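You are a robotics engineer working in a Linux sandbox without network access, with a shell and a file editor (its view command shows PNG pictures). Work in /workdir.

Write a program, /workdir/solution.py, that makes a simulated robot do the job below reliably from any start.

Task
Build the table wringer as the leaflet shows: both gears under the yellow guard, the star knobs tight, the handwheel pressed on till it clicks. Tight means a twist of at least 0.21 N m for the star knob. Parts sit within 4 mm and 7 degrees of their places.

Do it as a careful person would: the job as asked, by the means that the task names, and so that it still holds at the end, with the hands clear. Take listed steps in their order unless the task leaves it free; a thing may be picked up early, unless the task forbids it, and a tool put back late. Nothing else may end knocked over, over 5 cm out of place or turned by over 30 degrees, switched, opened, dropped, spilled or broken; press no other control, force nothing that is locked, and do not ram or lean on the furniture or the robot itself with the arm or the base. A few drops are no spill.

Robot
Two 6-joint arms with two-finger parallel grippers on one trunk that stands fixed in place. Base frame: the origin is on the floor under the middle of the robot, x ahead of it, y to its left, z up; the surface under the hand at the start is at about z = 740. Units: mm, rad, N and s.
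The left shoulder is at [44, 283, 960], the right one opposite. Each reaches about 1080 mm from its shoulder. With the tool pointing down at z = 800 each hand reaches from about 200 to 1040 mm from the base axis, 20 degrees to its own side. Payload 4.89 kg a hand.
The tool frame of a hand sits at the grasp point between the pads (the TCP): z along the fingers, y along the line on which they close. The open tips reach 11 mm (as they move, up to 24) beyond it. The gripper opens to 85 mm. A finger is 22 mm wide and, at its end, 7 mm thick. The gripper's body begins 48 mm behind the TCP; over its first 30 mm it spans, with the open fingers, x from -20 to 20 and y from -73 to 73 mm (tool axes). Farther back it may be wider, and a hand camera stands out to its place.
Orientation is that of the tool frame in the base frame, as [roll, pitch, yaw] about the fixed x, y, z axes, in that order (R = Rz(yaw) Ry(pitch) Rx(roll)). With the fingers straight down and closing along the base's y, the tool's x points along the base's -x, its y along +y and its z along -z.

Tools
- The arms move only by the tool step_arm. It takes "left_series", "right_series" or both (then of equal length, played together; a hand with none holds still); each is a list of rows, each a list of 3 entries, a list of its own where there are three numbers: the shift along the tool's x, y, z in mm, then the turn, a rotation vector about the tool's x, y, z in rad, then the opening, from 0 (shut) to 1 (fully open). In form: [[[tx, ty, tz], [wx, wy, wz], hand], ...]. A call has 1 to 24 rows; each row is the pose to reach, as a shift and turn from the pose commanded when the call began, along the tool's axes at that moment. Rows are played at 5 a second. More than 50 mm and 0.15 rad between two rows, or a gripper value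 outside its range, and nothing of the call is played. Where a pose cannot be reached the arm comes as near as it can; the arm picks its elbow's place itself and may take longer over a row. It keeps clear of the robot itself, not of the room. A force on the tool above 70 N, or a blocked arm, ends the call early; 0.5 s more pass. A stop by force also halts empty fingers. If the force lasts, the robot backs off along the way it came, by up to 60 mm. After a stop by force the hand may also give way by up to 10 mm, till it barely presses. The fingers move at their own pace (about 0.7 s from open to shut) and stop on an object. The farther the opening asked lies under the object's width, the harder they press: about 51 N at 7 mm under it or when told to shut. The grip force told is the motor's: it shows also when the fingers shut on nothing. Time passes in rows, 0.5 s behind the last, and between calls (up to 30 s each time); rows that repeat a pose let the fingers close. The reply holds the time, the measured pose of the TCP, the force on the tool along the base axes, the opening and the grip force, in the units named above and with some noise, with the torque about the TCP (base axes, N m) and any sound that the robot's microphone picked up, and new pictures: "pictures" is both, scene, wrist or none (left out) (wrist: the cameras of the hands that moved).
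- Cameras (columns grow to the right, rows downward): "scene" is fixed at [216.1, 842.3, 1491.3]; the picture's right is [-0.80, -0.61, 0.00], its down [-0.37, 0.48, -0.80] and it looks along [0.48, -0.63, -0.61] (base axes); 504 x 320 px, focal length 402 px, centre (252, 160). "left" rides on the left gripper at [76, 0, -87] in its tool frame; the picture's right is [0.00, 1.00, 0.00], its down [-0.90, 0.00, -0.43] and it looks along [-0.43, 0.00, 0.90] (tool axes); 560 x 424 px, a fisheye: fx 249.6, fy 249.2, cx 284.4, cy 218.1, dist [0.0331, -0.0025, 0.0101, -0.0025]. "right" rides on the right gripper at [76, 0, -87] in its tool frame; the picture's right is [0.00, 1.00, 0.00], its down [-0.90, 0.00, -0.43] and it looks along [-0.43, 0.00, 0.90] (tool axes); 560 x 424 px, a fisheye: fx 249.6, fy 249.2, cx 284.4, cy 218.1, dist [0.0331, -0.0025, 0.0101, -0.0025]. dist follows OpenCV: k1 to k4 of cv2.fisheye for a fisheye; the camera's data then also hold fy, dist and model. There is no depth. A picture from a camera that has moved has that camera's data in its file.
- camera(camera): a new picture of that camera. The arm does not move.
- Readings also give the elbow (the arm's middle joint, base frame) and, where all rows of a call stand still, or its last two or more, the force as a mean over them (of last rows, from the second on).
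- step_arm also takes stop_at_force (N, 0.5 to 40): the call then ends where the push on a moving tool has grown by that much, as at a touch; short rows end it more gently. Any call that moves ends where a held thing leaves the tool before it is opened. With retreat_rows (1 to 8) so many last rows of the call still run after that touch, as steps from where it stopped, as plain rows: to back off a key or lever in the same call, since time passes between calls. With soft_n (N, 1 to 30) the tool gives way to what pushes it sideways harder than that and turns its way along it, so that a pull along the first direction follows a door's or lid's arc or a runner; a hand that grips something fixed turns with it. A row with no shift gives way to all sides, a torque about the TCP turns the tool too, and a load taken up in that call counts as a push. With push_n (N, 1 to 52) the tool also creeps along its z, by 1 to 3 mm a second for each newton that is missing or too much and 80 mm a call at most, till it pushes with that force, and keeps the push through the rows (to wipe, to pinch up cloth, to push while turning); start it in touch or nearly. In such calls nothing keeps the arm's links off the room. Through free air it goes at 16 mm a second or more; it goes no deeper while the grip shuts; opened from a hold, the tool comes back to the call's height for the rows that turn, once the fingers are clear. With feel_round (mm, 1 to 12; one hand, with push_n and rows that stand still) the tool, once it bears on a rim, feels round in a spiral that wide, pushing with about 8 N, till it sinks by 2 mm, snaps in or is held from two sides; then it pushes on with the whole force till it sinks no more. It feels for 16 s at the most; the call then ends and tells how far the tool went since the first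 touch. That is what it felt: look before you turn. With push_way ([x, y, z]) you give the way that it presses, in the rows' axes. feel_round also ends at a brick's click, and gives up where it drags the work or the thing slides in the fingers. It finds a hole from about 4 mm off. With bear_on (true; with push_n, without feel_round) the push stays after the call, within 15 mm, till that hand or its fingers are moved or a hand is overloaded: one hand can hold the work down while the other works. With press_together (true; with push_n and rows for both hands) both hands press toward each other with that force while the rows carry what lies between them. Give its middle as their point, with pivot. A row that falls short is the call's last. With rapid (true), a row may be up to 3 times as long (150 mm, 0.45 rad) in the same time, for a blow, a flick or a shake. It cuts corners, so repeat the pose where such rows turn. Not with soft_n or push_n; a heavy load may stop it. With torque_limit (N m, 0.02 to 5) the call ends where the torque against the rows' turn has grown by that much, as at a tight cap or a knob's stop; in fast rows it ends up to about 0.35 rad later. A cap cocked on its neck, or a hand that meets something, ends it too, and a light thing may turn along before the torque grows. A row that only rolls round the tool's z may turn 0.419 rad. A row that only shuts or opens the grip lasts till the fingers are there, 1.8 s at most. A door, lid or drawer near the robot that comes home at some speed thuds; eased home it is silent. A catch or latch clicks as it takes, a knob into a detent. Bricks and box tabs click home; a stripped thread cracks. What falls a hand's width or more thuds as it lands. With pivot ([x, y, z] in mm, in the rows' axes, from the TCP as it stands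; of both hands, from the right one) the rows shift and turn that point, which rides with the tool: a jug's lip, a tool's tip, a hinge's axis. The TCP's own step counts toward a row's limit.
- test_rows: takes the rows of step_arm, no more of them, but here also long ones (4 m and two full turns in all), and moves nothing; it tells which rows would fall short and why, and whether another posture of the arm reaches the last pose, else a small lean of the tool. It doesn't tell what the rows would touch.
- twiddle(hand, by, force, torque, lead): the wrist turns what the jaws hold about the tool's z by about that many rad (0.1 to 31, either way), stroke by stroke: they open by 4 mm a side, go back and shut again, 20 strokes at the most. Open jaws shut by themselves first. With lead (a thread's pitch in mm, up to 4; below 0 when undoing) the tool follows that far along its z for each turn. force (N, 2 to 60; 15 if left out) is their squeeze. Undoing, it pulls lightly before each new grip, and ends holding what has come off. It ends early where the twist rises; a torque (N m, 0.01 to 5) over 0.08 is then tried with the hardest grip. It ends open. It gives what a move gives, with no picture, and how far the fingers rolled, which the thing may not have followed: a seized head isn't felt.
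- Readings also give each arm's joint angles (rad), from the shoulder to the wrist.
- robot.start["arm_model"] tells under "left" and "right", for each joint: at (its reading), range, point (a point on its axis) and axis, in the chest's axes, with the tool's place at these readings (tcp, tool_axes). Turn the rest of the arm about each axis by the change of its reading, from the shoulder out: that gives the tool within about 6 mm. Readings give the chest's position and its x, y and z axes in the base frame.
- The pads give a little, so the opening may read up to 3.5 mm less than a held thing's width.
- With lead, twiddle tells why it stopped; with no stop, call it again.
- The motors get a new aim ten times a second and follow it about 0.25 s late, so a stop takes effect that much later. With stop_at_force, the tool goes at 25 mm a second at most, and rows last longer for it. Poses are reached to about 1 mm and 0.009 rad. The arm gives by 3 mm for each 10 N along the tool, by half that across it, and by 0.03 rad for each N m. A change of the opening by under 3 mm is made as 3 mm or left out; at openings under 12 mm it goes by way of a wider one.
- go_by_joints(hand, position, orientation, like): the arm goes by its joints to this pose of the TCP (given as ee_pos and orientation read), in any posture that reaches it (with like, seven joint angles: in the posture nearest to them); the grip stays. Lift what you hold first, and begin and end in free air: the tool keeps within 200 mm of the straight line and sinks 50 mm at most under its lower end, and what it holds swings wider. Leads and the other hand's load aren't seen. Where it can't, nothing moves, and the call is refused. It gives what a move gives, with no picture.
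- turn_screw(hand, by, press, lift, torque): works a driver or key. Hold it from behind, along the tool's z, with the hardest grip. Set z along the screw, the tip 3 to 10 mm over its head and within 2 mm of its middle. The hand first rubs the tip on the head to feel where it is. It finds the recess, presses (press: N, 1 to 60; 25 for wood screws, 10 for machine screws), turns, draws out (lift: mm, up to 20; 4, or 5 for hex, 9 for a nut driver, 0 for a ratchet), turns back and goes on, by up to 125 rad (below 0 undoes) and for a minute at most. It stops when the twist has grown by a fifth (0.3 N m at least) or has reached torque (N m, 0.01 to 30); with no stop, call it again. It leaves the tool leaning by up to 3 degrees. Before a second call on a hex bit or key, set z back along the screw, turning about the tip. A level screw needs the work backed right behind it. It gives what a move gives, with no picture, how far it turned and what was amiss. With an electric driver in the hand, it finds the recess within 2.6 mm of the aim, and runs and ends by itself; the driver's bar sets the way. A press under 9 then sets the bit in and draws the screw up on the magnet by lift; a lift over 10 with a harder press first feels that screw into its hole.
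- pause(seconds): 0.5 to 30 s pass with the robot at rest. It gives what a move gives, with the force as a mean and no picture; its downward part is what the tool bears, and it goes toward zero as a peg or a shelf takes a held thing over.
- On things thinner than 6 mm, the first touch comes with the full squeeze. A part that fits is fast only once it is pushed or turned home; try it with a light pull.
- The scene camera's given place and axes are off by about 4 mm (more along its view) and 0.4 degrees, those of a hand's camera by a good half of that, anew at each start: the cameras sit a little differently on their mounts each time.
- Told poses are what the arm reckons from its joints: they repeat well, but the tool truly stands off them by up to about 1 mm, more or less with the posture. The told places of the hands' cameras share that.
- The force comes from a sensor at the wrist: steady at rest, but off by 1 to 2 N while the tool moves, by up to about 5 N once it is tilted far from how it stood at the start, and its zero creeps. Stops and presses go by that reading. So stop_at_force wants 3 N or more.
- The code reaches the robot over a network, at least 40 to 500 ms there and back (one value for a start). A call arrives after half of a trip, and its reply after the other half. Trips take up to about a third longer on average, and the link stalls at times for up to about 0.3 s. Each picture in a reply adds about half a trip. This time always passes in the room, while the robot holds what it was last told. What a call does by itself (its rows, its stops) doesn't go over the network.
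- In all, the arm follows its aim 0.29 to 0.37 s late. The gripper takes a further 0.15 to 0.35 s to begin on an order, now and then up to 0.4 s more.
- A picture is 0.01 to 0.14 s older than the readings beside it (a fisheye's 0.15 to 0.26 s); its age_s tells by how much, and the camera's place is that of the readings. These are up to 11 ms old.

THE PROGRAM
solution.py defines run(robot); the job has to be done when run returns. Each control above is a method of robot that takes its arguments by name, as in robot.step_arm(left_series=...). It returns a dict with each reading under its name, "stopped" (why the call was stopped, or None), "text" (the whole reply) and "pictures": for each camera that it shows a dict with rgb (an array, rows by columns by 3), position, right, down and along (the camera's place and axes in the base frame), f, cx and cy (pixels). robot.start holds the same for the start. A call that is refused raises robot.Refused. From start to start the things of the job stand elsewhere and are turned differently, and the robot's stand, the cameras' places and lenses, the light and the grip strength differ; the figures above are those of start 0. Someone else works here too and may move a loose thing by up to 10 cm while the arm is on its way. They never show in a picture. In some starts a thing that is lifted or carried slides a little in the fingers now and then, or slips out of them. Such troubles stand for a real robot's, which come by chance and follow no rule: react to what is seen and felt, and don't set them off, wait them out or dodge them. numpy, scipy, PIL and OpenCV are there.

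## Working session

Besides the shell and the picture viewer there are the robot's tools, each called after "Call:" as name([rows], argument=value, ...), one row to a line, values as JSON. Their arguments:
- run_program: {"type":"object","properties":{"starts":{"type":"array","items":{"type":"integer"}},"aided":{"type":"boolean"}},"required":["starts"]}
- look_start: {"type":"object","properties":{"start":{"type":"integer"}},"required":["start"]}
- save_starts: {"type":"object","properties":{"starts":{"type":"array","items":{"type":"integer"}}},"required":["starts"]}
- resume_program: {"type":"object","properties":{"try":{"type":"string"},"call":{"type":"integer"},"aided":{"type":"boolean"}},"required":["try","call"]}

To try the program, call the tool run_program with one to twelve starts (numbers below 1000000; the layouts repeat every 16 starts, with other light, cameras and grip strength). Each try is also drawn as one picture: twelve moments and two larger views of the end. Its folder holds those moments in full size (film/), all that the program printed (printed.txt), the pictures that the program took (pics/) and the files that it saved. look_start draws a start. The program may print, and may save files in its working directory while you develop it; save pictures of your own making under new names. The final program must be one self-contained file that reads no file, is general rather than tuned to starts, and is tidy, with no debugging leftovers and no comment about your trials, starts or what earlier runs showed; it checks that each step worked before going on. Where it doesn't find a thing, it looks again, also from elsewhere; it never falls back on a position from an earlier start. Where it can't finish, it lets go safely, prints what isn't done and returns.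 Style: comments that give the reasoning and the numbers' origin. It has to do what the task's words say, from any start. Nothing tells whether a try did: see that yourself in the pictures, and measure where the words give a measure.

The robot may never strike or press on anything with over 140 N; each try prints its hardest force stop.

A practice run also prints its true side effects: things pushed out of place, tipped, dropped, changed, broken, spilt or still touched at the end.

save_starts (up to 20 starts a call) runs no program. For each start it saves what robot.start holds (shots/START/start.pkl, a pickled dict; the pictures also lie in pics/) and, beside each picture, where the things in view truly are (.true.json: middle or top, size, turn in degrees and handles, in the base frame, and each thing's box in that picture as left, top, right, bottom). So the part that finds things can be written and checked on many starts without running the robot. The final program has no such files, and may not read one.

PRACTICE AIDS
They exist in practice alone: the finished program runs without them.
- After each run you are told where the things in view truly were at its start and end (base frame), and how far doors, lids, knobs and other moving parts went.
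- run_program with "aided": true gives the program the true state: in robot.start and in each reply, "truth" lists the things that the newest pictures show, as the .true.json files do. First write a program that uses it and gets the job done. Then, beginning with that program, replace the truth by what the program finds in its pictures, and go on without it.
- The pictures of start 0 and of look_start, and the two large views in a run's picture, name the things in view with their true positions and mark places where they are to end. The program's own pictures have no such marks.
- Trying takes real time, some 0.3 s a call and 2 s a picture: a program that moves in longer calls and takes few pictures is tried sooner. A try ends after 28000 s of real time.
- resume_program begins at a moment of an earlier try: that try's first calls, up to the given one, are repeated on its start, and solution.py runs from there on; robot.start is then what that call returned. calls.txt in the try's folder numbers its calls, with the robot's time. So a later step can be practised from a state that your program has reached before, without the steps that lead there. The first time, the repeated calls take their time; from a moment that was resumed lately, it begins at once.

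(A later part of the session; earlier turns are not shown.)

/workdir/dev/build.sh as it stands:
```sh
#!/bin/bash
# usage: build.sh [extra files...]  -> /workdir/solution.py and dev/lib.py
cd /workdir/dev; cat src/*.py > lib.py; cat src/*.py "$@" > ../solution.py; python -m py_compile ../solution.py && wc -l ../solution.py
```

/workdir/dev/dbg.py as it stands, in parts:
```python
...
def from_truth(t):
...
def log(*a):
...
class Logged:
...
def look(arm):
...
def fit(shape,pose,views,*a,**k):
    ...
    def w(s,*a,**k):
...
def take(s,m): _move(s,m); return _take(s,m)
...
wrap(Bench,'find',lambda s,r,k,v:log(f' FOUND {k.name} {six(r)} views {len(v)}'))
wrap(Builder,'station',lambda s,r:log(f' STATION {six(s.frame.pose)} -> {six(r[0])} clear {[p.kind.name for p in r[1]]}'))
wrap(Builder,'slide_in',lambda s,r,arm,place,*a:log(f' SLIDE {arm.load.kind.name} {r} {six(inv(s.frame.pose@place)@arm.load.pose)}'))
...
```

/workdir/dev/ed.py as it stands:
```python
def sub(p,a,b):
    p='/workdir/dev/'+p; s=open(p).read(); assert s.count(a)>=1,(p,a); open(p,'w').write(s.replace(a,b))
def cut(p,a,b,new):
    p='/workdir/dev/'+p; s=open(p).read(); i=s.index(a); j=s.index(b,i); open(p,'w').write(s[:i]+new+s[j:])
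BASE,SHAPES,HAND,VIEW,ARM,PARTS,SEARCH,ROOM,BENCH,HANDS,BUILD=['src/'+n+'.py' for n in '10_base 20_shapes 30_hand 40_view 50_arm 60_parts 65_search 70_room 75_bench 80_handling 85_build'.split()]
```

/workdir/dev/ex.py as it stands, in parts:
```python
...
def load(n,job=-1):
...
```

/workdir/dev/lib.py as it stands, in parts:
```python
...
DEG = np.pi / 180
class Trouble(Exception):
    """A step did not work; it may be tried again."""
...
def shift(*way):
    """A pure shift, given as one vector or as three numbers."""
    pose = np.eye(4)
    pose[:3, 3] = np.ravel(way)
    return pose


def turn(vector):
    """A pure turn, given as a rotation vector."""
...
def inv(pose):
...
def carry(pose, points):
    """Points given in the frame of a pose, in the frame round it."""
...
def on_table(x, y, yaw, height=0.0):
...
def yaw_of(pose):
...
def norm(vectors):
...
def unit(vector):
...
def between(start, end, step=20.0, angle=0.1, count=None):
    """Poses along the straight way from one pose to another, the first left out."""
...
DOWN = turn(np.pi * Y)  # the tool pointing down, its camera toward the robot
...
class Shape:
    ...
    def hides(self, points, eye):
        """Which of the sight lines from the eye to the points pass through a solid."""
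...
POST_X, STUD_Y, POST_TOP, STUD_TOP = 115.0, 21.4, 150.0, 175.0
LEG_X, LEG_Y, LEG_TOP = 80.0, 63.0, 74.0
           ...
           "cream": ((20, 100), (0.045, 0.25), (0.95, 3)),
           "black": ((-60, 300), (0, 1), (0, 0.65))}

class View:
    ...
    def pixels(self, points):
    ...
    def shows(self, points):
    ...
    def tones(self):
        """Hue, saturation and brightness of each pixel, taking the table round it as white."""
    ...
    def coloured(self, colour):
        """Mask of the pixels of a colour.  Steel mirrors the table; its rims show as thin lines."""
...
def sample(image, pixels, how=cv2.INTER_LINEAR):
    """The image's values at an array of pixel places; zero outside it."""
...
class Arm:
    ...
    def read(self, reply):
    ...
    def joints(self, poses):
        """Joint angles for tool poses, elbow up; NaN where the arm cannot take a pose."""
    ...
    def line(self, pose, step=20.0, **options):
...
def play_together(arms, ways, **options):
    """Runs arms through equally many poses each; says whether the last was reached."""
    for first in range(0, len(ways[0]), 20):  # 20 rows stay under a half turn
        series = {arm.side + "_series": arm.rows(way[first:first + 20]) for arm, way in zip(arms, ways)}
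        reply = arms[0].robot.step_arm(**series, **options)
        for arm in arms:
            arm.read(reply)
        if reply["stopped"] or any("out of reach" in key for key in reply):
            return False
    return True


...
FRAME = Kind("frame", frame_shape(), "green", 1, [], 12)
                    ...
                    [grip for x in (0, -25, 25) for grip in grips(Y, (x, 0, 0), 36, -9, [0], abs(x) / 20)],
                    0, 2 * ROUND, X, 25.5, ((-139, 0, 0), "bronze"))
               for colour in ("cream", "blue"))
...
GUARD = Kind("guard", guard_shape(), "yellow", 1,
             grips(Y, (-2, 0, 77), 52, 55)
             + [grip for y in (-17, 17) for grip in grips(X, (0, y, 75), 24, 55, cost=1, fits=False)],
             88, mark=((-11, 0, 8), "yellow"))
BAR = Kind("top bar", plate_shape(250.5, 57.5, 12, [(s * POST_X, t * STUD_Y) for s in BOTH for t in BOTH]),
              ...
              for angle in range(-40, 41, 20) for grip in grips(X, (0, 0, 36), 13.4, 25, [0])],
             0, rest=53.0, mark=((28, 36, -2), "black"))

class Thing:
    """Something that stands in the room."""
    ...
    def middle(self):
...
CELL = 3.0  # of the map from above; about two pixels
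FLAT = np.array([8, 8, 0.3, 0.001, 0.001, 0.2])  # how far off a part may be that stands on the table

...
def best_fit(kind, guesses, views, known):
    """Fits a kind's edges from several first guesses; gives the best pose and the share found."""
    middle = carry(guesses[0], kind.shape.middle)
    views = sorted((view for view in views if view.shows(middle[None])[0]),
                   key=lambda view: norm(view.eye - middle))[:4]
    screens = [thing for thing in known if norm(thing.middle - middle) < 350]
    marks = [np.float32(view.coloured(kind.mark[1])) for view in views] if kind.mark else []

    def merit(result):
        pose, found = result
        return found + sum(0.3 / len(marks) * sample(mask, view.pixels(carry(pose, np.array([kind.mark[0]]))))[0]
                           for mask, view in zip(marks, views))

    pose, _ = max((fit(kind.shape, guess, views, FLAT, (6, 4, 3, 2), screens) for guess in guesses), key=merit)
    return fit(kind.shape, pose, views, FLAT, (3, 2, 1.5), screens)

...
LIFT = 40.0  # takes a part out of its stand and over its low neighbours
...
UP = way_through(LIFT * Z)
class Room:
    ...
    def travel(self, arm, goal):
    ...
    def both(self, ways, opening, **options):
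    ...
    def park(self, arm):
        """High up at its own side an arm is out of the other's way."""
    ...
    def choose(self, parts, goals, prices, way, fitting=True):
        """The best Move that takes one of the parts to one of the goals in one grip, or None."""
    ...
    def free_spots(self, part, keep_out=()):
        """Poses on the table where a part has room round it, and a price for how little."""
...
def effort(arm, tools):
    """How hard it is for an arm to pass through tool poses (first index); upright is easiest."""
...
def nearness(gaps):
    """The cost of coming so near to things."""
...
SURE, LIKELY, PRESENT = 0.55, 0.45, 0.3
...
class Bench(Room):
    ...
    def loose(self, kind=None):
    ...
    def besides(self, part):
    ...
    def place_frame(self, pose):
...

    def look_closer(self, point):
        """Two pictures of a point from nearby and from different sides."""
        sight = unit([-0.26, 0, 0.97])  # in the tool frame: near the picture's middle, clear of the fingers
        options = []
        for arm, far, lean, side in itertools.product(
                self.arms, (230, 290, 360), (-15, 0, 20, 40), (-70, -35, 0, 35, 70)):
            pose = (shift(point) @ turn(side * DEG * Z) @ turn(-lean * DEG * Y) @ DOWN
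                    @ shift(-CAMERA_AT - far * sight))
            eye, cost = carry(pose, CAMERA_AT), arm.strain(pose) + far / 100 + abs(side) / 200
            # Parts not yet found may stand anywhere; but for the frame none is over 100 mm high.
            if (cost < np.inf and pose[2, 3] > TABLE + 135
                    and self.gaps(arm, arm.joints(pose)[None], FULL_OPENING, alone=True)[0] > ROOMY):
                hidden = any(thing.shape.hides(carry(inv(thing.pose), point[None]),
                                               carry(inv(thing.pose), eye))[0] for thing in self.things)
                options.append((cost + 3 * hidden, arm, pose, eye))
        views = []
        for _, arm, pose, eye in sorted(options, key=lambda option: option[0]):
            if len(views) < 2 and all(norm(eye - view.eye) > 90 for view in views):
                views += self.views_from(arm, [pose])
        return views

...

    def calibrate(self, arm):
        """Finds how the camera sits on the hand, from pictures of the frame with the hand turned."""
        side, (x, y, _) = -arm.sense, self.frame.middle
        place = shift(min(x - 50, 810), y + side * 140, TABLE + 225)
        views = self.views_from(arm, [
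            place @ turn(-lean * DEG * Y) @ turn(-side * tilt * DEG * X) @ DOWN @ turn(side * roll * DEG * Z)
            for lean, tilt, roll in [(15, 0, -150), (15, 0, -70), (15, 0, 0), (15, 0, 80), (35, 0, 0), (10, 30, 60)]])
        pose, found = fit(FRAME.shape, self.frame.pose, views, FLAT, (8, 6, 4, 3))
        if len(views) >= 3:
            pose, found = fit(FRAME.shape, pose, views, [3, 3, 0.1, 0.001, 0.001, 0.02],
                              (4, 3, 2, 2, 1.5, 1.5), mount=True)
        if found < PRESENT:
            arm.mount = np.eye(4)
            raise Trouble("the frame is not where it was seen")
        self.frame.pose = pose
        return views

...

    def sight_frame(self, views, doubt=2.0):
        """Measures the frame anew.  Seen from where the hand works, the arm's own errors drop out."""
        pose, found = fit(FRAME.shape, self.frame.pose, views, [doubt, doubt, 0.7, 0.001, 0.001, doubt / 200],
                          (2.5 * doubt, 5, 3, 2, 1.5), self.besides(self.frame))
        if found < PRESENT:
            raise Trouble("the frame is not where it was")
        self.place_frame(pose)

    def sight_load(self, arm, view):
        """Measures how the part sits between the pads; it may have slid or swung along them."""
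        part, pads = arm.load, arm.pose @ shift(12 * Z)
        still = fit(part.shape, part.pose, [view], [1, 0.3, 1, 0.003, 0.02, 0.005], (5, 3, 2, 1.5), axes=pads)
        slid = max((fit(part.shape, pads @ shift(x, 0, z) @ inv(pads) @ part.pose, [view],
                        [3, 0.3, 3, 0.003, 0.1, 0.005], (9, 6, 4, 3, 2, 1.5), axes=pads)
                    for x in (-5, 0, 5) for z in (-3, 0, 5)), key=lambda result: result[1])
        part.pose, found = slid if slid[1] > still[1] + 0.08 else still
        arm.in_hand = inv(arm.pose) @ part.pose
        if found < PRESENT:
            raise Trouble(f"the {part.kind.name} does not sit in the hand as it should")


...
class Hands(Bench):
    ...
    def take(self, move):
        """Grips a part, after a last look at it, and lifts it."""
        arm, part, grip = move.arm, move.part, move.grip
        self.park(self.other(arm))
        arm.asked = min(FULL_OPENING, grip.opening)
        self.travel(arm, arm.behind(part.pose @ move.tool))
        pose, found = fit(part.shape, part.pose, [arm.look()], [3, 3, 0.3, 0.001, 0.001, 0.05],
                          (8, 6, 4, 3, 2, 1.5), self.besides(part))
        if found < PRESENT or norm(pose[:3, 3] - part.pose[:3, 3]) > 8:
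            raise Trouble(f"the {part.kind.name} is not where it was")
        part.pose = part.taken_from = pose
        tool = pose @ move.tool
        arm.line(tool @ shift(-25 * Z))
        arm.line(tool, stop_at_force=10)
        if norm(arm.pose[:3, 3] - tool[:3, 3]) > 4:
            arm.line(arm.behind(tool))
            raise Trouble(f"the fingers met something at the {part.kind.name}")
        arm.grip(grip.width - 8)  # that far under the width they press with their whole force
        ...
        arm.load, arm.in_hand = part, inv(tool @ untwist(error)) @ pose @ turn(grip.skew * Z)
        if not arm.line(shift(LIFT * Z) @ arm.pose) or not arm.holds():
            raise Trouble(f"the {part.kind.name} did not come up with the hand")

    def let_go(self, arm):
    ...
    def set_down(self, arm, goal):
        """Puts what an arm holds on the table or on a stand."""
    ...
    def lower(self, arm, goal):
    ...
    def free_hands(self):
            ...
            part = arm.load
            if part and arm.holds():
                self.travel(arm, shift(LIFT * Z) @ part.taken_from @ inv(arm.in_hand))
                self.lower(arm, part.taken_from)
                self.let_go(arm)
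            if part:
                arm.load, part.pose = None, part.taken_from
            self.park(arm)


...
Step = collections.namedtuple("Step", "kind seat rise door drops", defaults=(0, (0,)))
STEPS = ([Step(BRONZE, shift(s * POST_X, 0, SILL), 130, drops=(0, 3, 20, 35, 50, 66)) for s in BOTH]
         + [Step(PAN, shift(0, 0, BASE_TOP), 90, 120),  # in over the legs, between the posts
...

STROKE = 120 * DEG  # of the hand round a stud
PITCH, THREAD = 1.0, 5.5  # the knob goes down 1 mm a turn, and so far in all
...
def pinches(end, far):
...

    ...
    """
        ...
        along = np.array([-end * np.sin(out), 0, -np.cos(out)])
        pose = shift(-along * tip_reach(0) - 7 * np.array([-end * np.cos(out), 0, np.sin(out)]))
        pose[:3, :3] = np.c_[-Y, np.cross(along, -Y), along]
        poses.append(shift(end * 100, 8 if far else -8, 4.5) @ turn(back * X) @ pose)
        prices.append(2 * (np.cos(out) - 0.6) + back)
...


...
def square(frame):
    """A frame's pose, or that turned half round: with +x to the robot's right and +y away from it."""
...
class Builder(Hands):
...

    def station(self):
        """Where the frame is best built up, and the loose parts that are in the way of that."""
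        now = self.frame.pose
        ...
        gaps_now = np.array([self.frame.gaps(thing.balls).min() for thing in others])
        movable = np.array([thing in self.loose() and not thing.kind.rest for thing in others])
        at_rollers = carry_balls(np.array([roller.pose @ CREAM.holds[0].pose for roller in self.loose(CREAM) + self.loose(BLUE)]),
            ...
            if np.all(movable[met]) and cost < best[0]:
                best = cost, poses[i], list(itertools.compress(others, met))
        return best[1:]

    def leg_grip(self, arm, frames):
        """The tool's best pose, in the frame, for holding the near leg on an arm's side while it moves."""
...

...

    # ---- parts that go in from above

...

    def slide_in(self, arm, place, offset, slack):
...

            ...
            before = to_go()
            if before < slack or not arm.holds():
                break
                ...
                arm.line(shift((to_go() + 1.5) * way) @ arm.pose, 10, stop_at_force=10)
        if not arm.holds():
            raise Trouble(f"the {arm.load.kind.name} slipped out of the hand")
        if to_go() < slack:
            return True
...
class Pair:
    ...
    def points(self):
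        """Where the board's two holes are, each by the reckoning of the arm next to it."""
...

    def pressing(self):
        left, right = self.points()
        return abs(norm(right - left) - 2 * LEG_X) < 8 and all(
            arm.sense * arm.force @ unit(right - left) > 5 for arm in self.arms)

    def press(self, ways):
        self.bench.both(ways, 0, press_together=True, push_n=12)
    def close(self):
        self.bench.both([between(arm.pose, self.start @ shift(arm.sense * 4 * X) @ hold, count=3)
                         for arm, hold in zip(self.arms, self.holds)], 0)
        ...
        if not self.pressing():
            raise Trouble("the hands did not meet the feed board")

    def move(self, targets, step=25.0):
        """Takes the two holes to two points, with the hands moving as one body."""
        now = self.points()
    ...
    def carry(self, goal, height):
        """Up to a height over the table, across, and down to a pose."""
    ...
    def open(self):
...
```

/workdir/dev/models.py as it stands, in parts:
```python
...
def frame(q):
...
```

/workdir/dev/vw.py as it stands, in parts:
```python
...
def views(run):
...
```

View /workdir/view/a.png

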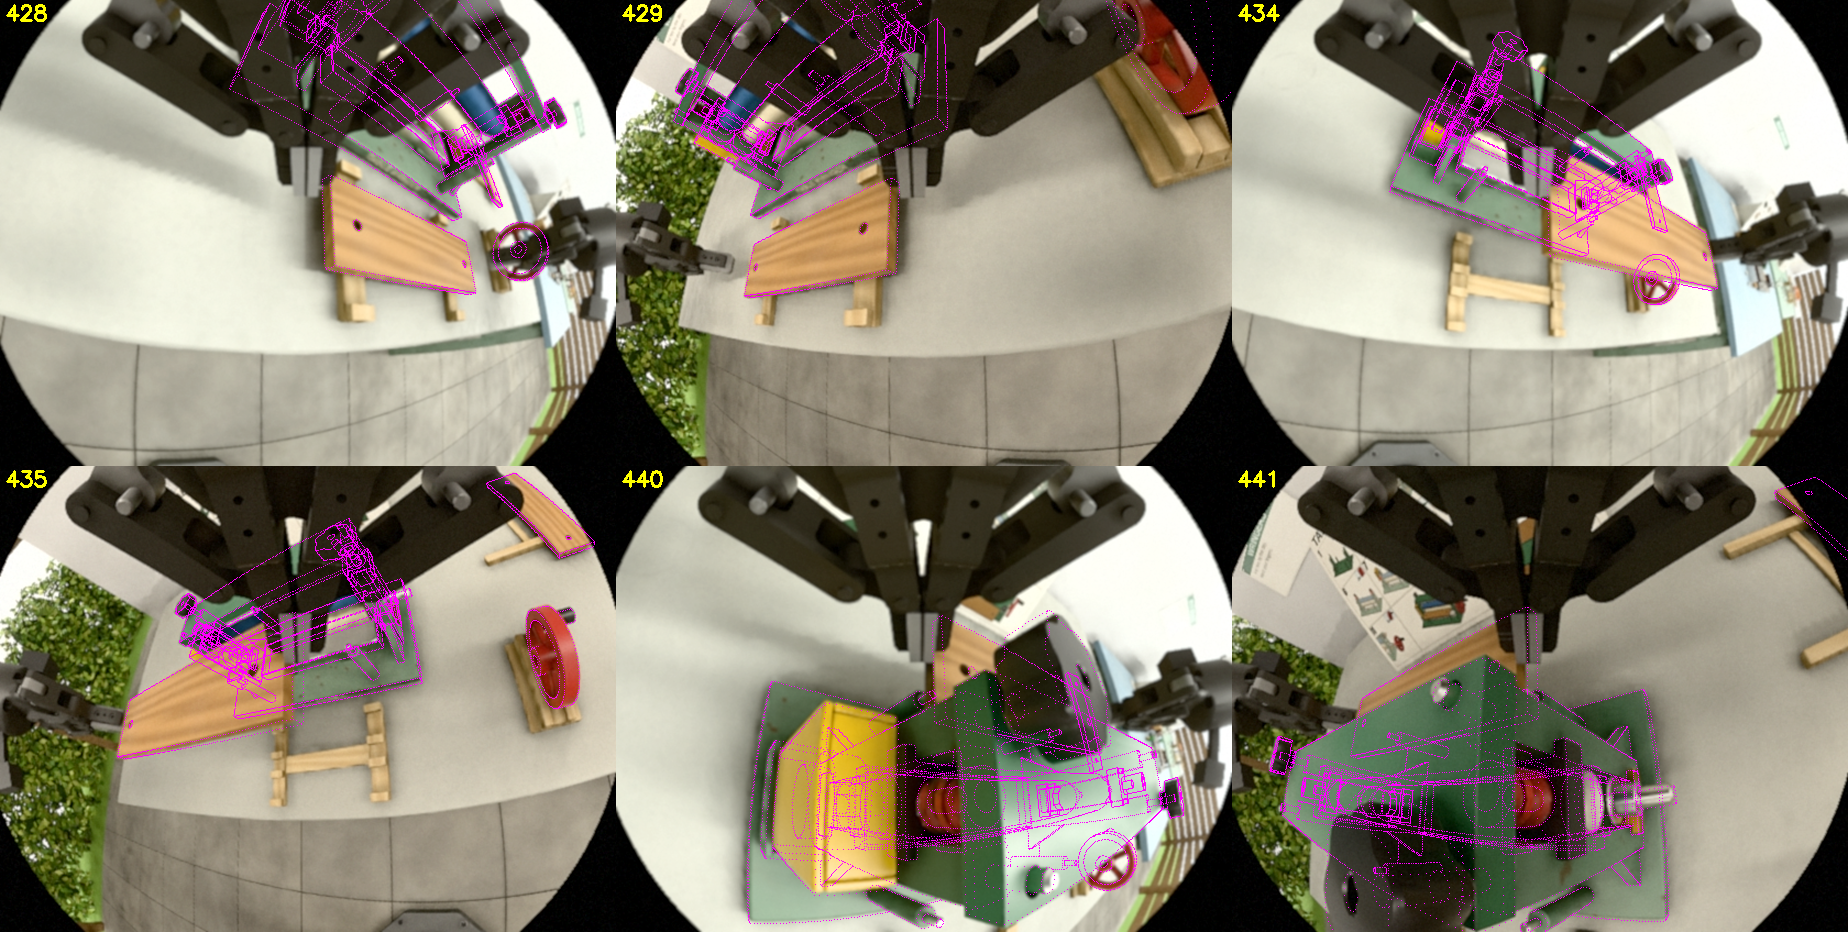

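```bash
cd /workdir/dev; cat > e.py <<'EOF'
from ed import *
# guard mark
sub(VIEW,'''           "black": ((-60, 300), (0, 1), (0, 0.65))}''','''           "black": ((-60, 300), (0, 1), (0, 0.65)),
           "grey": ((-60, 300), (0, 0.6), (0, 3))}''')
sub(PARTS,'''25.5, ((-139, 0, 0), "bronze"))''','''25.5, ((-139, 0, 17.5), "bronze"))''')
sub(PARTS,'''88, mark=((-11, 0, 8), "yellow"))''','''88, mark=((0, 0, 0), "grey"))  # the table shows through its open side''')
sub(PARTS,'''mark=((28, 36, -2), "black"))''','''mark=((28, 36, 4.5), "black"))''')
cut(SEARCH,'''    marks = [np.float32''','''    pose, _ = max((fit(''','''    marks = [np.float32(view.coloured(kind.mark[1])) for view in views if kind.mark]

    def merit(result):
        pose, found = result
        for mask, view in zip(marks, views):
            point = np.array([kind.mark[0]], float)
            if not kind.shape.hides(point, carry(inv(pose), view.eye))[0]:
                found += 0.6 / len(views) * (sample(mask, view.pixels(carry(pose, point)))[0] - 0.5)
        return found

''')
sub(SEARCH,'FLAT = np.array([8, 8, 0.3, 0.001, 0.001, 0.2])','FLAT = np.array([8, 8, 0.01, 1e-4, 1e-4, 0.2])')
sub(BENCH,'''            pose, found = fit(FRAME.shape, pose, views, [3, 3, 0.1, 0.001, 0.001, 0.02],
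                              (4, 3, 2, 2, 1.5, 1.5), mount=True)''','''            pose, found = fit(FRAME.shape, pose, views, FLAT, (6, 4, 3, 2, 2, 1.5, 1.5), mount=True)''')
EOF
python e.py; ./build.sh dbg.py; cat > t_guard.py <<'EOF'
from vw import *
import sys
def truth(n):
    T={}
    for f in glob.glob(f'/workdir/shots/{n%16}/pics/*.true.json'):
        j=json.load(open(f)); j=j if isinstance(j,list) else j.get('things',j)
        for t in j: T[t['name'],tuple(t['centre'])]=t
    return list(T.values())
for run in sorted(glob.glob('/workdir/runs/02[345]_*')):
    run=run.split('/')[-1]; n=int(run.split('start')[1]); V=views(run)[:16]
    for v in V: v.arm.mount=[w for w in V if w.arm.side==v.arm.side][-1].arm.mount
    out=[]
    for name in 'yellow gear guard','blue roller':
      t=[t for t in truth(n) if t['name']==name]
      if not t: continue
      p=from_truth(t[0]); kind=p.kind; middle=p.middle
      vs=sorted((v for v in V if v.shows(middle[None])[0]),key=lambda v:norm(v.eye-middle))[:4]
      for P in p.pose,p.pose@turn(np.pi*Z):
        P,f=_f=fit(kind.shape,P,vs,FLAT,(6,4,3,2)); pt=np.array([kind.mark[0]],float); votes=[]
        for v in vs:
            if not kind.shape.hides(pt,carry(inv(P),v.eye))[0]: votes.append(round(float(sample(v.tones[...,1].copy(),v.pixels(carry(P,pt)))[0]),2))
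        out.append((round(f,2),votes))
    print(run,out)
EOF
python t_guard.py
```

```text
1945 ../solution.py
023_start16 [(np.float64(0.84), []), (np.float64(0.81), []), (np.float64(0.68), [0.0, 0.38, 0.67, 0.41]), (np.float64(0.59), [0.18, 0.0, 0.03, 0.14])]
023_start17 [(np.float64(0.64), [0.3, 0.34, 0.44]), (np.float64(0.59), []), (np.float64(0.59), [0.91, 0.0, 0.78, 0.29]), (np.float64(0.5), [0.02, 0.04, 0.0, 0.04])]
023_start18 [(np.float64(0.63), [0.88]), (np.float64(0.6), []), (np.float64(0.83), [0.57, 0.0, 0.63, 0.38]), (np.float64(0.84), [0.0, 0.35, 0.73, 0.05])]
023_start19 [(np.float64(0.44), [0.4, 0.24, 0.15, 0.13]), (np.float64(0.46), []), (np.float64(0.39), [0.0, 0.0, 0.84, 0.48]), (np.float64(0.33), [0.09, 0.55, 0.0, 0.08])]
023_start20 [(np.float64(0.75), []), (np.float64(0.74), []), (np.float64(0.81), [0.85, 0.34, 0.87, 0.46]), (np.float64(0.72), [0.0, 0.03, 0.04, 0.06])]
023_start21 [(np.float64(0.68), []), (np.float64(0.6), [0.96, 0.97]), (np.float64(0.48), [0.96, 0.95, 0.0, 0.94]), (np.float64(0.52), [0.03, 0.0, 0.03, 0.05])]
023_start22 [(np.float64(0.56), []), (np.float64(0.47), [0.96, 0.91, 0.93]), (np.float64(0.6), [0.94, 0.38, 0.76, 0.56]), (np.float64(0.54), [0.0, 0.03, 0.04, 0.65])]
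023_start23 [(np.float64(0.58), [0.17, 0.14, 0.21, 0.15]), (np.float64(0.6), []), (np.float64(0.67), [0.87, 0.0, 0.69, 0.6]), (np.float64(0.64), [0.0, 0.06, 0.26, 0.0])]
024_start24 [(np.float64(0.62), [0.19, 0.21, 0.37]), (np.float64(0.55), [0.86]), (np.float64(0.36), [0.0, 0.96, 0.86, 0.8]), (np.float64(0.3), [0.03, 0.06, 0.03, 0.36])]
024_start25 [(np.float64(0.63), [0.19, 0.23, 0.26]), (np.float64(0.7), []), (np.float64(0.58), [0.95, 0.0, 0.6, 0.9]), (np.float64(0.51), [0.0, 0.07, 0.1, 0.06])]
024_start26 [(np.float64(0.67), [0.15, 0.12, 0.1, 0.14]), (np.float64(0.69), []), (np.float64(0.69), [0.96, 0.0, 0.75, 0.94]), (np.float64(0.61), [0.0, 0.11, 0.81, 0.03])]
024_start27 [(np.float64(0.48), [0.36, 0.19, 0.26]), (np.float64(0.48), []), (np.float64(0.45), [0.75, 0.93, 0.88, 0.64]), (np.float64(0.42), [0.1, 0.0, 0.04, 0.04])]
024_start28 [(np.float64(0.69), []), (np.float64(0.58), [0.95, 0.95, 0.94, 0.93]), (np.float64(0.77), [0.0, 0.92, 0.89, 0.73]), (np.float64(0.66), [0.05, 0.0, 0.02, 0.02])]
024_start29 [(np.float64(0.73), []), (np.float64(0.5), [0.98, 0.81, 0.95, 0.98]), (np.float64(0.79), [0.95, 0.85, 0.85, 0.89]), (np.float64(0.75), [0.0, 0.11, 0.47, 0.14])]
024_start30 [(np.float64(0.87), []), (np.float64(0.61), [0.93, 0.98, 0.97, 0.99]), (np.float64(0.86), [0.97, 0.0, 0.75, 0.64]), (np.float64(0.78), [0.0, 0.1, 0.07, 0.04])]
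024_start31 [(np.float64(0.56), [0.21, 0.18, 0.12, 0.28]), (np.float64(0.61), []), (np.float64(0.58), [0.79, 0.0, 0.44, 0.74]), (np.float64(0.5), [0.0, 0.67, 0.18, 0.02])]
025_start0 [(np.float64(0.68), []), (np.float64(0.7), []), (np.float64(0.68), [0.0, 0.74, 0.84, 0.77]), (np.float64(0.55), [0.16, 0.0, 0.06, 0.15])]
025_start13 [(np.float64(0.46), []), (np.float64(0.43), [0.96, 0.21, 0.91, 0.95]), (np.float64(0.34), [0.77, 0.96, 0.25, 0.49]), (np.float64(0.3), [0.04, 0.04, 0.29, 0.06])]
025_start2 [(np.float64(0.82), [0.68]), (np.float64(0.79), []), (np.float64(0.86), [0.93, 0.0, 0.83, 0.46]), (np.float64(0.83), [0.0, 0.49, 0.66, 0.25])]
025_start5 [(np.float64(0.57), [0.59]), (np.float64(0.53), [0.79, 0.96]), (np.float64(0.69), [0.95, 0.2, 0.58, 0.88]), (np.float64(0.58), [0.01, 0.01, 0.0, 0.01])]
```

```bash
cd /workdir/dev; cat > e.py <<'EOF'
from ed import *
sub(VIEW,'''           "black": ((-60, 300), (0, 1), (0, 0.65)),
           "grey": ((-60, 300), (0, 0.6), (0, 3))}''','''           "black": ((-60, 300), (0, 1), (0, 0.65))}''')
sub(PARTS,'''25.5, ((-139, 0, 17.5), "bronze"))''','''25.5, ((-139, 0, 0), "bronze"))''')
sub(PARTS,'''88, mark=((0, 0, 0), "grey"))  # the table shows through its open side''','''88)''')
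sub(PARTS,'''mark=((28, 36, 4.5), "black"))''','''mark=((28, 36, -2), "black"))''')
cut(SEARCH,'''    marks = [np.float32''','''    pose, _ = max((fit(''','''    marks = [np.float32(view.coloured(kind.mark[1])) for view in views if kind.mark]

    def merit(result):
        pose, found = result
        for mask, view in zip(marks, views):
            found += 0.3 / len(views) * sample(mask, view.pixels(carry(pose, np.array([kind.mark[0]]))))[0]
        return found

''')
sub(BENCH,'''    def look_closer(self, point):
        """Two pictures of a point from nearby and from different sides."""''','''    def look_closer(self, point, line=0 * X):
        """Two pictures of a point from nearby and from different sides; if may be, along a line."""''')
sub(BENCH,'''options.append((cost + 3 * hidden, arm, pose, eye))''','''options.append((cost + 3 * hidden - 5 * abs(unit(eye - point) @ line), arm, pose, eye))''')
sub(BENCH,'''                    return pose
                if found >= PRESENT and''','''                    return self.facing(pose) if kind is GUARD else pose
                if found >= PRESENT and''')
sub(BENCH,'''    def calibrate(self, arm):''','''    def facing(self, pose):
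        """The guard's pose or that turned half round: the grey table shows through its open side."""
        foot, vote = pose[:3, 3], 0
        for view in self.look_closer(foot + 15 * Z, pose[:3, 0]):
            saturation = sample(view.tones, view.pixels(foot[None]))[0, 1]  # 0.9 on a wall, 0.3 inside
            vote += unit(view.eye - foot) @ pose[:3, 0] * (0.65 - saturation)
        return pose if vote >= 0 else pose @ turn(np.pi * Z)

    def calibrate(self, arm):''')
cut(BENCH,'''    def sight_frame(''','''    def sight_load''','''    def sight_frame(self, views):
        """Measures the frame anew.  Seen from where the hand works, the arm's own errors drop out."""
        last = on_table(*self.frame.pose[:2, 3], yaw_of(self.frame.pose))

        def measure(offset):
            return fit(FRAME.shape, last @ shift(offset), views, [2, 2, 0.3, 0.001, 0.001, 0.01],
                       (6, 5, 3, 2, 1.5), self.besides(self.frame))

        pose, found = measure(0 * X)
        if found < SURE:  # it may have been pushed farther than the fit looks
            pose, found = max([(pose, found)] + [measure(far * way) for far in (-16, -7, 7, 16) for way in (X, Y)],
                              key=lambda result: result[1])
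        if found < PRESENT:
            raise Trouble("the frame is not where it was")
        self.place_frame(pose)

''')
# drop check
sub(ARM,'''            arm.read(reply)
        if reply["stopped"]''','''            arm.read(reply)
            if arm.load and not arm.holds():
                raise Trouble(f"the {arm.load.kind.name} slipped out of the hand")
        if reply["stopped"]''')
sub(HANDS,'''if not arm.line(shift(LIFT * Z) @ arm.pose) or not arm.holds():''','''if not arm.line(shift(LIFT * Z) @ arm.pose):''')
cut(HANDS,'''            if part and arm.holds():''','''            self.park(arm)''','''            if part and arm.holds():
                self.travel(arm, shift(LIFT * Z) @ part.taken_from @ inv(arm.in_hand))
                self.lower(arm, part.taken_from)
            if part:
                self.let_go(arm)
                part.pose = part.taken_from
''')
sub(BUILD,'''            if before < slack or not arm.holds():''','''            if before < slack:''')
sub(BUILD,'''        if not arm.holds():
            raise Trouble(f"the {arm.load.kind.name} slipped out of the hand")
''','')
sub(BUILD,'SILL), 130, drops','SILL), 148, drops')
# frame
cut(BUILD,'''    def leg_grip(''','''    # ---- parts that go in''','''    def post_grip(self, arm, frames):
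        """The tool's best pose, in the frame, for holding the post on an arm's side while it moves."""
        end = inv(self.frame.pose) @ square(self.frame.pose) @ turn((1 + arm.sense) * np.pi / 2 * Z)
        options = []
        # Held low, the frame does not tip; leaning outward, the hand passes beside the post.
        for lean, height in itertools.product((35, 45, 55), (90, 115)):
            tool = end @ shift(-POST_X, 0, height) @ turn(-lean * DEG * Y) @ DOWN @ shift(-8 * Z)
            tools = np.vstack([frames @ tool, frames[[0, -1]] @ tool @ shift(-60 * Z)])
            if effort(arm, tools) < np.inf:
                gaps = self.gaps(arm, arm.joints(tools), POST_OPENING, [self.frame], alone=True)
                options.append((effort(arm, tools) + nearness(gaps) + height / 100, tool))
        cost, tool = min(options, key=lambda option: option[0], default=(np.inf, None))
        if cost == np.inf:
            raise Trouble("the hands cannot get at the frame's posts")
        return tool

    def make_way(self):
        """Chooses a place for the frame and moves the parts that lie in its way there."""
        stuck = []
        goal, in_the_way = self.station(stuck)
        while in_the_way:
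            part = max(in_the_way, key=lambda part: norm(part.shape.size))  # room is scarce
            swept = [Thing(FRAME.shape, pose) for pose in between(self.frame.pose, goal, 30)]
            move = self.choose([part], *self.free_spots(part, swept), UP, fitting=False)
            if move:
                self.take(move)
                self.set_down(move.arm, move.goal)
                in_the_way.remove(part)
            else:
                stuck.append(part)
                goal, in_the_way = self.station(stuck)
        return goal

    def bring_frame(self):
        """Slides the bare frame, by its two posts, to where all its seats are within reach."""
        goal = self.make_way()
        if goal is self.frame.pose:
            return
        frames = np.vstack([[self.frame.pose], between(self.frame.pose, goal, 30)])
        holds = [self.post_grip(arm, frames) for arm in self.arms]
        for arm in self.arms:
            self.park(arm)
        for arm, hold in zip(self.arms, holds):
            arm.asked = POST_OPENING
            self.travel(arm, self.frame.pose @ hold @ shift(-60 * Z))
        self.sight_frame([arm.look() for arm in self.arms])
        start = on_table(*self.frame.pose[:2, 3], yaw_of(self.frame.pose))
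        try:
            if not self.both([between(arm.pose, start @ hold, count=4) for arm, hold in zip(self.arms, holds)],
                             POST_OPENING, stop_at_force=12):
                raise Trouble("the fingers met something at the frame's posts")
            self.both([[arm.pose] for arm in self.arms], 45)
            if not all(arm.holds() for arm in self.arms):
                raise Trouble("the fingers missed the frame's posts")
            self.both([between(start, goal, 10, 0.03) @ hold for hold in holds], 45)
            reached = np.mean([arm.pose @ inv(hold) for arm, hold in zip(self.arms, holds)], 0)
            self.place_frame(on_table(*reached[:2, 3], yaw_of(reached)))
        finally:
            self.both([[arm.pose] for arm in self.arms], POST_OPENING)
            self.both([between(arm.pose, arm.pose @ shift(-60 * Z), count=3) for arm in self.arms], POST_OPENING)
        self.sight_frame([arm.look() for arm in self.arms])
        if norm(self.frame.pose[:2, 3] - goal[:2, 3]) > 20:  # lengthwise it lags by about a tenth of the way
            raise Trouble("the frame did not slide along")

''')
sub(BUILD,'''    def station(self):
        """Where the frame is best built up, and the loose parts that are in the way of that."""''','''    def station(self, stuck):
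        """Where the frame is best built up, and the loose parts, none of the stuck, in the way of that."""''')
sub(BUILD,'''thing in self.loose() and not thing.kind.rest for''','''thing in self.loose() and not thing.kind.rest and thing not in stuck for''')
sub(BUILD,'''best = cost, poses[i], list(''','''best = cost, poses[i] if i else now, list(''')
sub(BUILD,'''STROKE = 120 * DEG''','''POST_OPENING = 75.0  # a post is 57.6 mm wide
STROKE = 120 * DEG''')
# pair
sub(BUILD,'''- 7 * np.array([-end * np.cos(out), 0, np.sin(out)]))''','''- 2.5 * np.array([-end * np.cos(out), 0, np.sin(out)]))''') if 0 else None
sub(BUILD,'''poses.append(shift(end * 100, 8''','''poses.append(shift(end * 96.5, 8''')
cut(BUILD,'''    def pressing(self):''','''    def press(self''','''    def pressing(self):
        left, right = self.points()
        return norm(right - left) > 2 * LEG_X - 10 and all(
            arm.sense * arm.force @ unit(right - left) > 3 for arm in self.arms)

''')
sub(BUILD,'''self.start @ shift(arm.sense * 4 * X) @ hold''','''self.start @ shift(arm.sense * 6 * X) @ hold''')
sub(BUILD,'''            raise Trouble("the hands did not meet the feed board")
''','''            raise Trouble("the hands did not meet the feed board")
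        excess = norm(np.subtract(*self.points())) - 2 * LEG_X  # of the fingertips' model over the truth
        self.in_hands = [in_hand @ shift(-arm.sense * excess / 2 * X) for arm, in_hand in zip(self.arms, self.in_hands)]
''')
sub('dbg.py',"lambda s,r:log(f' STATION","lambda s,r,*a:log(f' STATION")
EOF
python e.py; ./build.sh dbg.py; cat mm.sh; cat mock.py 2>/dev/null | head -120; ls
```

```text
1972 ../solution.py
#!/bin/bash
cd /workdir/dev; A=(); B=(); i=0; for n in "$@"; do if (( i++ % 2 )); then B+=($n); else A+=($n); fi; done
(OMP_NUM_THREADS=1 python mock.py ${A[@]} > /tmp/ma.txt 2>&1 &  OMP_NUM_THREADS=1 python mock.py ${B[@]} > /tmp/mb.txt 2>&1; wait); cat /tmp/ma.txt /tmp/mb.txt | grep -v -e Done -e 'jobs done 19' -e RuntimeW -e 'if m: T' | sed 's/, 740.0, -\?0.0, -\?0.0//g'
# kinematic stand-in for the robot with perfect sight: tests the planning only
import sys,pickle,os; sys.path.insert(0,'/workdir')
import solution as S, numpy as np
from solution import *
from scipy.spatial.transform import Rotation
from lay import things
WH={}
class Mock:
    Refused=ZeroDivisionError
    def __init__(s,start): s.start=pickle.load(open(f'/workdir/shots/{start}/start.pkl','rb')); s.start['truth']=[]; s.t=0
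    def step_arm(s,**k):
        o=dict(stopped=None,text='')
        for a in S.ROOM[0].arms:
            rows=k.get(a.side+'_series'); P=a.pose
            if rows:
                assert len(rows)<=24; last=a.pose; n=len(rows)
                for r in rows:
                    P=a.pose@untwist(np.r_[r[0],r[1]]); d=twist(inv(last)@P); last=P
                    m=3 if k.get("rapid") else 1; assert norm(d[:3])<=50*m and norm(d[3:])<=.15*m,d
                    if np.isnan(a.joints(P)).any(): log('UNREACHABLE',a.side,six(P))
                    elif 'press_together' in k or sys._getframe(3).f_code.co_name=='both':
                        g=S.ROOM[0].gaps(a,a.joints(P)[None],a.asked,S.ROOM[0].loose(BOARD)+[S.ROOM[0].frame]*(not S.ROOM[0].done>2),alone=True)[0]
                        if g<4: log('GAP',a.side,round(g,1),six(P))
            op=a.asked
            fr=sys._getframe(1)
            while fr:
                if fr.f_code.co_name in('take','_take') and 'grip' in fr.f_locals: a.width=fr.f_locals['grip'].width
                if fr.f_code.co_name=='bring_frame' and 'holds' in fr.f_locals: a.width=13
                if fr.f_code.co_name=='touch' and k.get('stop_at_force'): o['stopped']='touch'
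                if fr.f_code.co_name=='press_wheel' and k.get('push_n',0)>25: o['heard']='snap'
                fr=fr.f_back
            if a.asked==0 and S.ROOM[0].done>2: a.width=0
            if op<getattr(a,"width",0): op=a.width
            o.update({a.side+'_ee_pos':P[:3,3].round(1).tolist(),a.side+'_orientation':Rotation.from_matrix(P[:3,:3]).as_euler('xyz').tolist(),a.side+'_contact_force':[0,0,0],a.side+'_moment':[0,0,0],a.side+'_opening':op,a.side+'_gripper_force':50})
        s.t+=.2*n+1; o['t']=round(s.t,1)
        return o
class V: call=0
Arm.look=lambda a:V()
S.fit=lambda shape,pose,*a,**k:(pose,.8)
Pair.pressing=lambda s:True
def tighten(s,arm,axis):
    for a in np.linspace(0,STROKE,7):
        if np.isnan(arm.joints(about(axis,turn(-a*Z))@arm.pose)).any(): log('UNREACHABLE stroke')
Builder.tighten=tighten
def survey(s):
    s.things=[from_truth(t) for t in things(START) if t['name'] in NAMES]; s.frame=[t for t in s.things if t.kind is FRAME][0]
    s.things.append(Part(WHEEL,pickle.load(open('/workdir/dev/wheels.pkl','rb'))[START]))
    s.rest=stand(ROLLER_REST,s.loose(BLUE)+s.loose(CREAM)); s.things+=[s.rest,stand(BOARD_REST,s.loose(BOARD)),stand(WHEEL_REST,s.loose(WHEEL))]
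    p=np.vstack([t.balls[:,:2] for t in s.things]); s.area=p.min(0),np.minimum(p.max(0),[1060,np.inf])
Builder.survey=survey
def attempt(s,job):
    try: job(); return True
    except Trouble as t: print('   TROUBLE',t); return False
Builder.attempt=attempt
if __name__=='__main__':
    import time
    for START in map(int,sys.argv[1:]):
        os.makedirs(f'/tmp/m{START}',exist_ok=True); os.chdir(f'/tmp/m{START}'); S.ROOM.clear(); S.TR[0]=None; t0=time.time(); S.run(Mock(START))
        L=open('trace.txt').read().splitlines(); import re
        print(START,*[l for l in L if 'STATION' in l],f'{time.time()-t0:.0f}s t={S.ROOM[0].robot.t}')
        print('    ',' '.join(f"{m[1].replace('star ','').replace('feed ','')[:4]}:{m[2][0]}{m[3]}/{m[4]}"+(f"d{float(m[0].split('to [')[1].split(',')[2])-776:.0f}" if 'bronze' in m[1] else '') for m in (re.search(r'MOVE (.*) (left|right) cost (\S+) .* leans \d+ (\d+).*',l) for l in L) if m))
        for l in [l for l in L if l.startswith(('UNREACH','GAP'))][:4]: print('    ',l)
        sys.stdout.flush()
build.sh
dbg.py
e.py
e1.py
e10.py
e2.py
e3.py
e4.py
e5.py
e6.py
e7.py
e8.py
e9.py
ed.py
eng.py
ex.py
fr.pkl
geo.py
lay.py
lib.py
mm.sh
mock.py
models.py
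pf.py
sheet.py
show.py
show2.py
src
src_old
t1.py
t10.py
t11.py
t12.py
t13.py
t14.py
t15.py
t16.py
t17.py
t18.py
t19.py
t2.py
t20.py
t21.py
t22.py
t23.py
t24.py
t25.py
t26.py
t27.py
t28.py
t3.py
t4.py
t5.py
t6.py
t7.py
t8.py
t9.py
t_guard.py
tr.py
trace.txt
views.txt
views_survey13.txt
vw.py
wheels.pkl
x1.py
xlib.py
```

```bash
cd /workdir/dev; rm -f e[0-9]*.py t[0-9]*.py; sed -i "s/a.width=13/a.width=57.6*(a.asked==45)/" mock.py; ./mm.sh 0 1 2 3 4 5 6 7 8 9 10 11 12 13 14 15 2>&1 | cut -c1-260
```

```text
0  STATION [873.4, 24.2, -100.0] -> [830.0, 25.0, -90.0] clear [] 32s t=495.0
     bron:l4.0/50d20 bron:l4.0/20d66 drip:l2.0/10 crea:l0.1/7 blue:l0.0/8 blac:l1.1/10 blac:r1.1/10 spri:l1.6/10 spri:l2.0/20 guar:l1.2/30 top :l0.9/10 knob:l1.8/0 knob:r1.8/0 boar:r3.1/10 boar:r2.7/10 hand:r1.6/50
2  STATION [861.3, -60.1, 85.0] -> [850.0, 50.0, 90.0] clear [] 40s t=536.8
     bron:l4.4/30d66 bron:l4.2/0d66 drip:l2.6/10 crea:l0.2/22 blue:l0.1/8 blac:r1.1/10 blac:r1.9/30 spri:r1.8/0 spri:l1.6/10 guar:r1.1/30 top :l0.8/10 knob:l2.4/20 knob:l1.8/0 boar:r4.4/10 boar:r3.3/10 hand:r2.2/50
4  STATION [892.7, 16.2, -99.0] -> [860.0, 50.0, -90.0] clear [] 29s t=495.2
     bron:l4.0/10d66 bron:l4.1/20d66 drip:l2.7/10 crea:l0.1/7 blue:l0.1/8 blac:r2.0/40 blac:r1.1/10 spri:l1.6/10 spri:r2.0/20 guar:l0.8/20 top :l0.9/20 knob:l1.9/0 knob:l2.6/20 boar:r4.0/10 boar:r2.7/10 hand:r1.6/50
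   TROUBLE the hands cannot get at the frame's posts
Not done: placing the frame call 11
jobs done 1 of 19
6  STATION [931.4, -8.6, -77.0] -> [860.0, 75.0, -90.0] clear ['guard'] 2s t=23.4
     guar:l0.2/10
   TROUBLE the hands cannot get at the frame's posts
Not done: placing the frame call 11
jobs done 1 of 19
8  STATION [961.3, -139.9, -85.0] -> [910.0, 25.0, -90.0] clear ['star knob'] 6s t=22.8
     knob:l1.4/20
10  STATION [882.1, -91.7, -78.0] -> [830.0, 0.0, -90.0] clear [] 33s t=525.2
     bron:l4.0/10d66 bron:l4.7/30d66 drip:l2.0/10 crea:l0.1/7 blue:l0.1/8 blac:r1.3/20 blac:r1.7/30 spri:l1.6/10 spri:r2.0/20 guar:l1.4/10 guar:l0.8/20 top :l0.8/10 knob:l1.8/0 knob:l2.8/20 boar:r2.5/10 boar:r2.5/10 hand:r1.6/50
12  STATION [890.8, -124.9, -83.0] -> [860.0, 0.0, -83.0] clear ['bronze block'] 35s t=556.4
     bron:l1.8/20d-36 bron:l4.0/10d66 bron:l5.4/20d-36 bron:l4.0/50d20 drip:l2.8/10 crea:l0.2/15 blue:r0.3/8 blac:l1.1/10 blac:r1.1/10 spri:l1.6/10 spri:r2.0/20 guar:l3.0/50 top :l0.8/20 knob:l1.9/10 knob:r1.8/0 boar:r3.3/10 boar:r2.4/10 hand:r1.6/50
14  STATION [865.9, -50.1, 98.0] -> [840.0, -25.0, 90.0] clear [] 42s t=576.8
     bron:l4.3/30d66 bron:l4.2/10d66 drip:l2.0/10 crea:r0.2/8 blue:r0.3/8 blac:r1.1/10 blac:r1.8/20 spri:r1.7/0 spri:l1.6/10 guar:l1.1/0 guar:r0.8/20 top :l0.9/20 knob:r1.9/10 knob:l1.9/10 boar:r2.7/10 boar:r2.5/10 hand:r2.1/50
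   TROUBLE the hands cannot get at the frame's posts
Not done: placing the frame call 0
jobs done 1 of 19
1  STATION [948.6, 72.1, -84.0] -> [920.0, 25.0, -90.0] clear [] 3s t=5.2
     
   TROUBLE the hands cannot get at the frame's posts
Not done: placing the frame call 0
jobs done 1 of 19
3  STATION [918.6, -8.3, -107.0] -> [850.0, 0.0, -90.0] clear [] 2s t=5.0
     
   TROUBLE the hands cannot get at the frame's posts
Not done: placing the frame call 53
jobs done 1 of 19
5  STATION [986.7, -80.8, -99.0] -> [910.0, 50.0, -90.0] clear ['black block', 'bronze block', 'drip pan', 'spring', 'spring'] 10s t=101.6
     drip:l2.4/20 blac:r0.2/10 bron:l1.9/20d-36 spri:l1.2/20 spri:l1.3/20
7  STATION [867.8, -40.0, 87.0] -> [860.0, 25.0, 90.0] clear [] 43s t=568.8
     bron:l4.0/50d20 bron:l4.0/10d66 drip:l2.0/10 crea:l0.2/15 blue:l0.7/8 blac:r1.1/10 blac:l1.2/10 spri:r1.8/0 spri:l1.6/10 guar:l2.5/30 guar:r0.8/20 top :l0.9/20 knob:r2.9/30 knob:l1.9/10 boar:r3.5/10 boar:r2.7/10 hand:r2.1/50
9  STATION [854.0, -122.0, -94.0] -> [840.0, -50.0, -90.0] clear ['bronze block'] 38s t=555.8
     bron:l1.6/20d-36 bron:l4.0/50d20 bron:l5.0/20d-36 bron:r4.0/50d20 drip:l2.3/10 crea:l0.1/15 blue:r0.0/8 blac:r1.2/20 blac:r1.1/10 spri:l1.6/10 spri:r2.6/30 guar:l0.8/20 top :l0.9/20 knob:l1.9/10 knob:r1.8/0 boar:r2.6/10 boar:r2.5/20 hand:r1.6/50
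   TROUBLE the hands cannot get at the frame's posts
Not done: placing the frame call 0
jobs done 1 of 19
11  STATION [903.4, 67.4, -104.0] -> [870.0, 75.0, -90.0] clear [] 2s t=5.6
     
13  STATION [851.8, -39.0, -87.0] -> [820.0, 0.0, -90.0] clear [] 34s t=531.8
     bron:l4.0/10d66 bron:r6.9/40d-36 bron:r4.3/10d66 drip:l2.4/0 crea:l0.2/7 blue:r0.0/7 blac:r1.2/20 blac:r1.1/10 spri:l1.6/10 spri:r1.6/0 guar:l0.8/20 top :l0.8/10 knob:l1.8/0 knob:r2.3/20 boar:r2.5/10 boar:r2.5/10 hand:r1.6/50
15  STATION [847.7, -3.0, -91.0] -> [847.7, -3.0, -91.0] clear [] 35s t=530.2
     bron:l4.5/20d66 bron:l9.0/42d-36 bron:r4.1/20d66 drip:l2.0/10 crea:l0.1/15 blue:r0.1/15 blac:l1.2/20 blac:r1.2/20 spri:l1.6/10 spri:l2.3/20 guar:l1.9/20 guar:l1.1/10 top :l0.9/20 knob:l1.9/10 knob:l3.3/30 boar:r2.8/10 boar:r2.7/10 hand:r1.6/50
```

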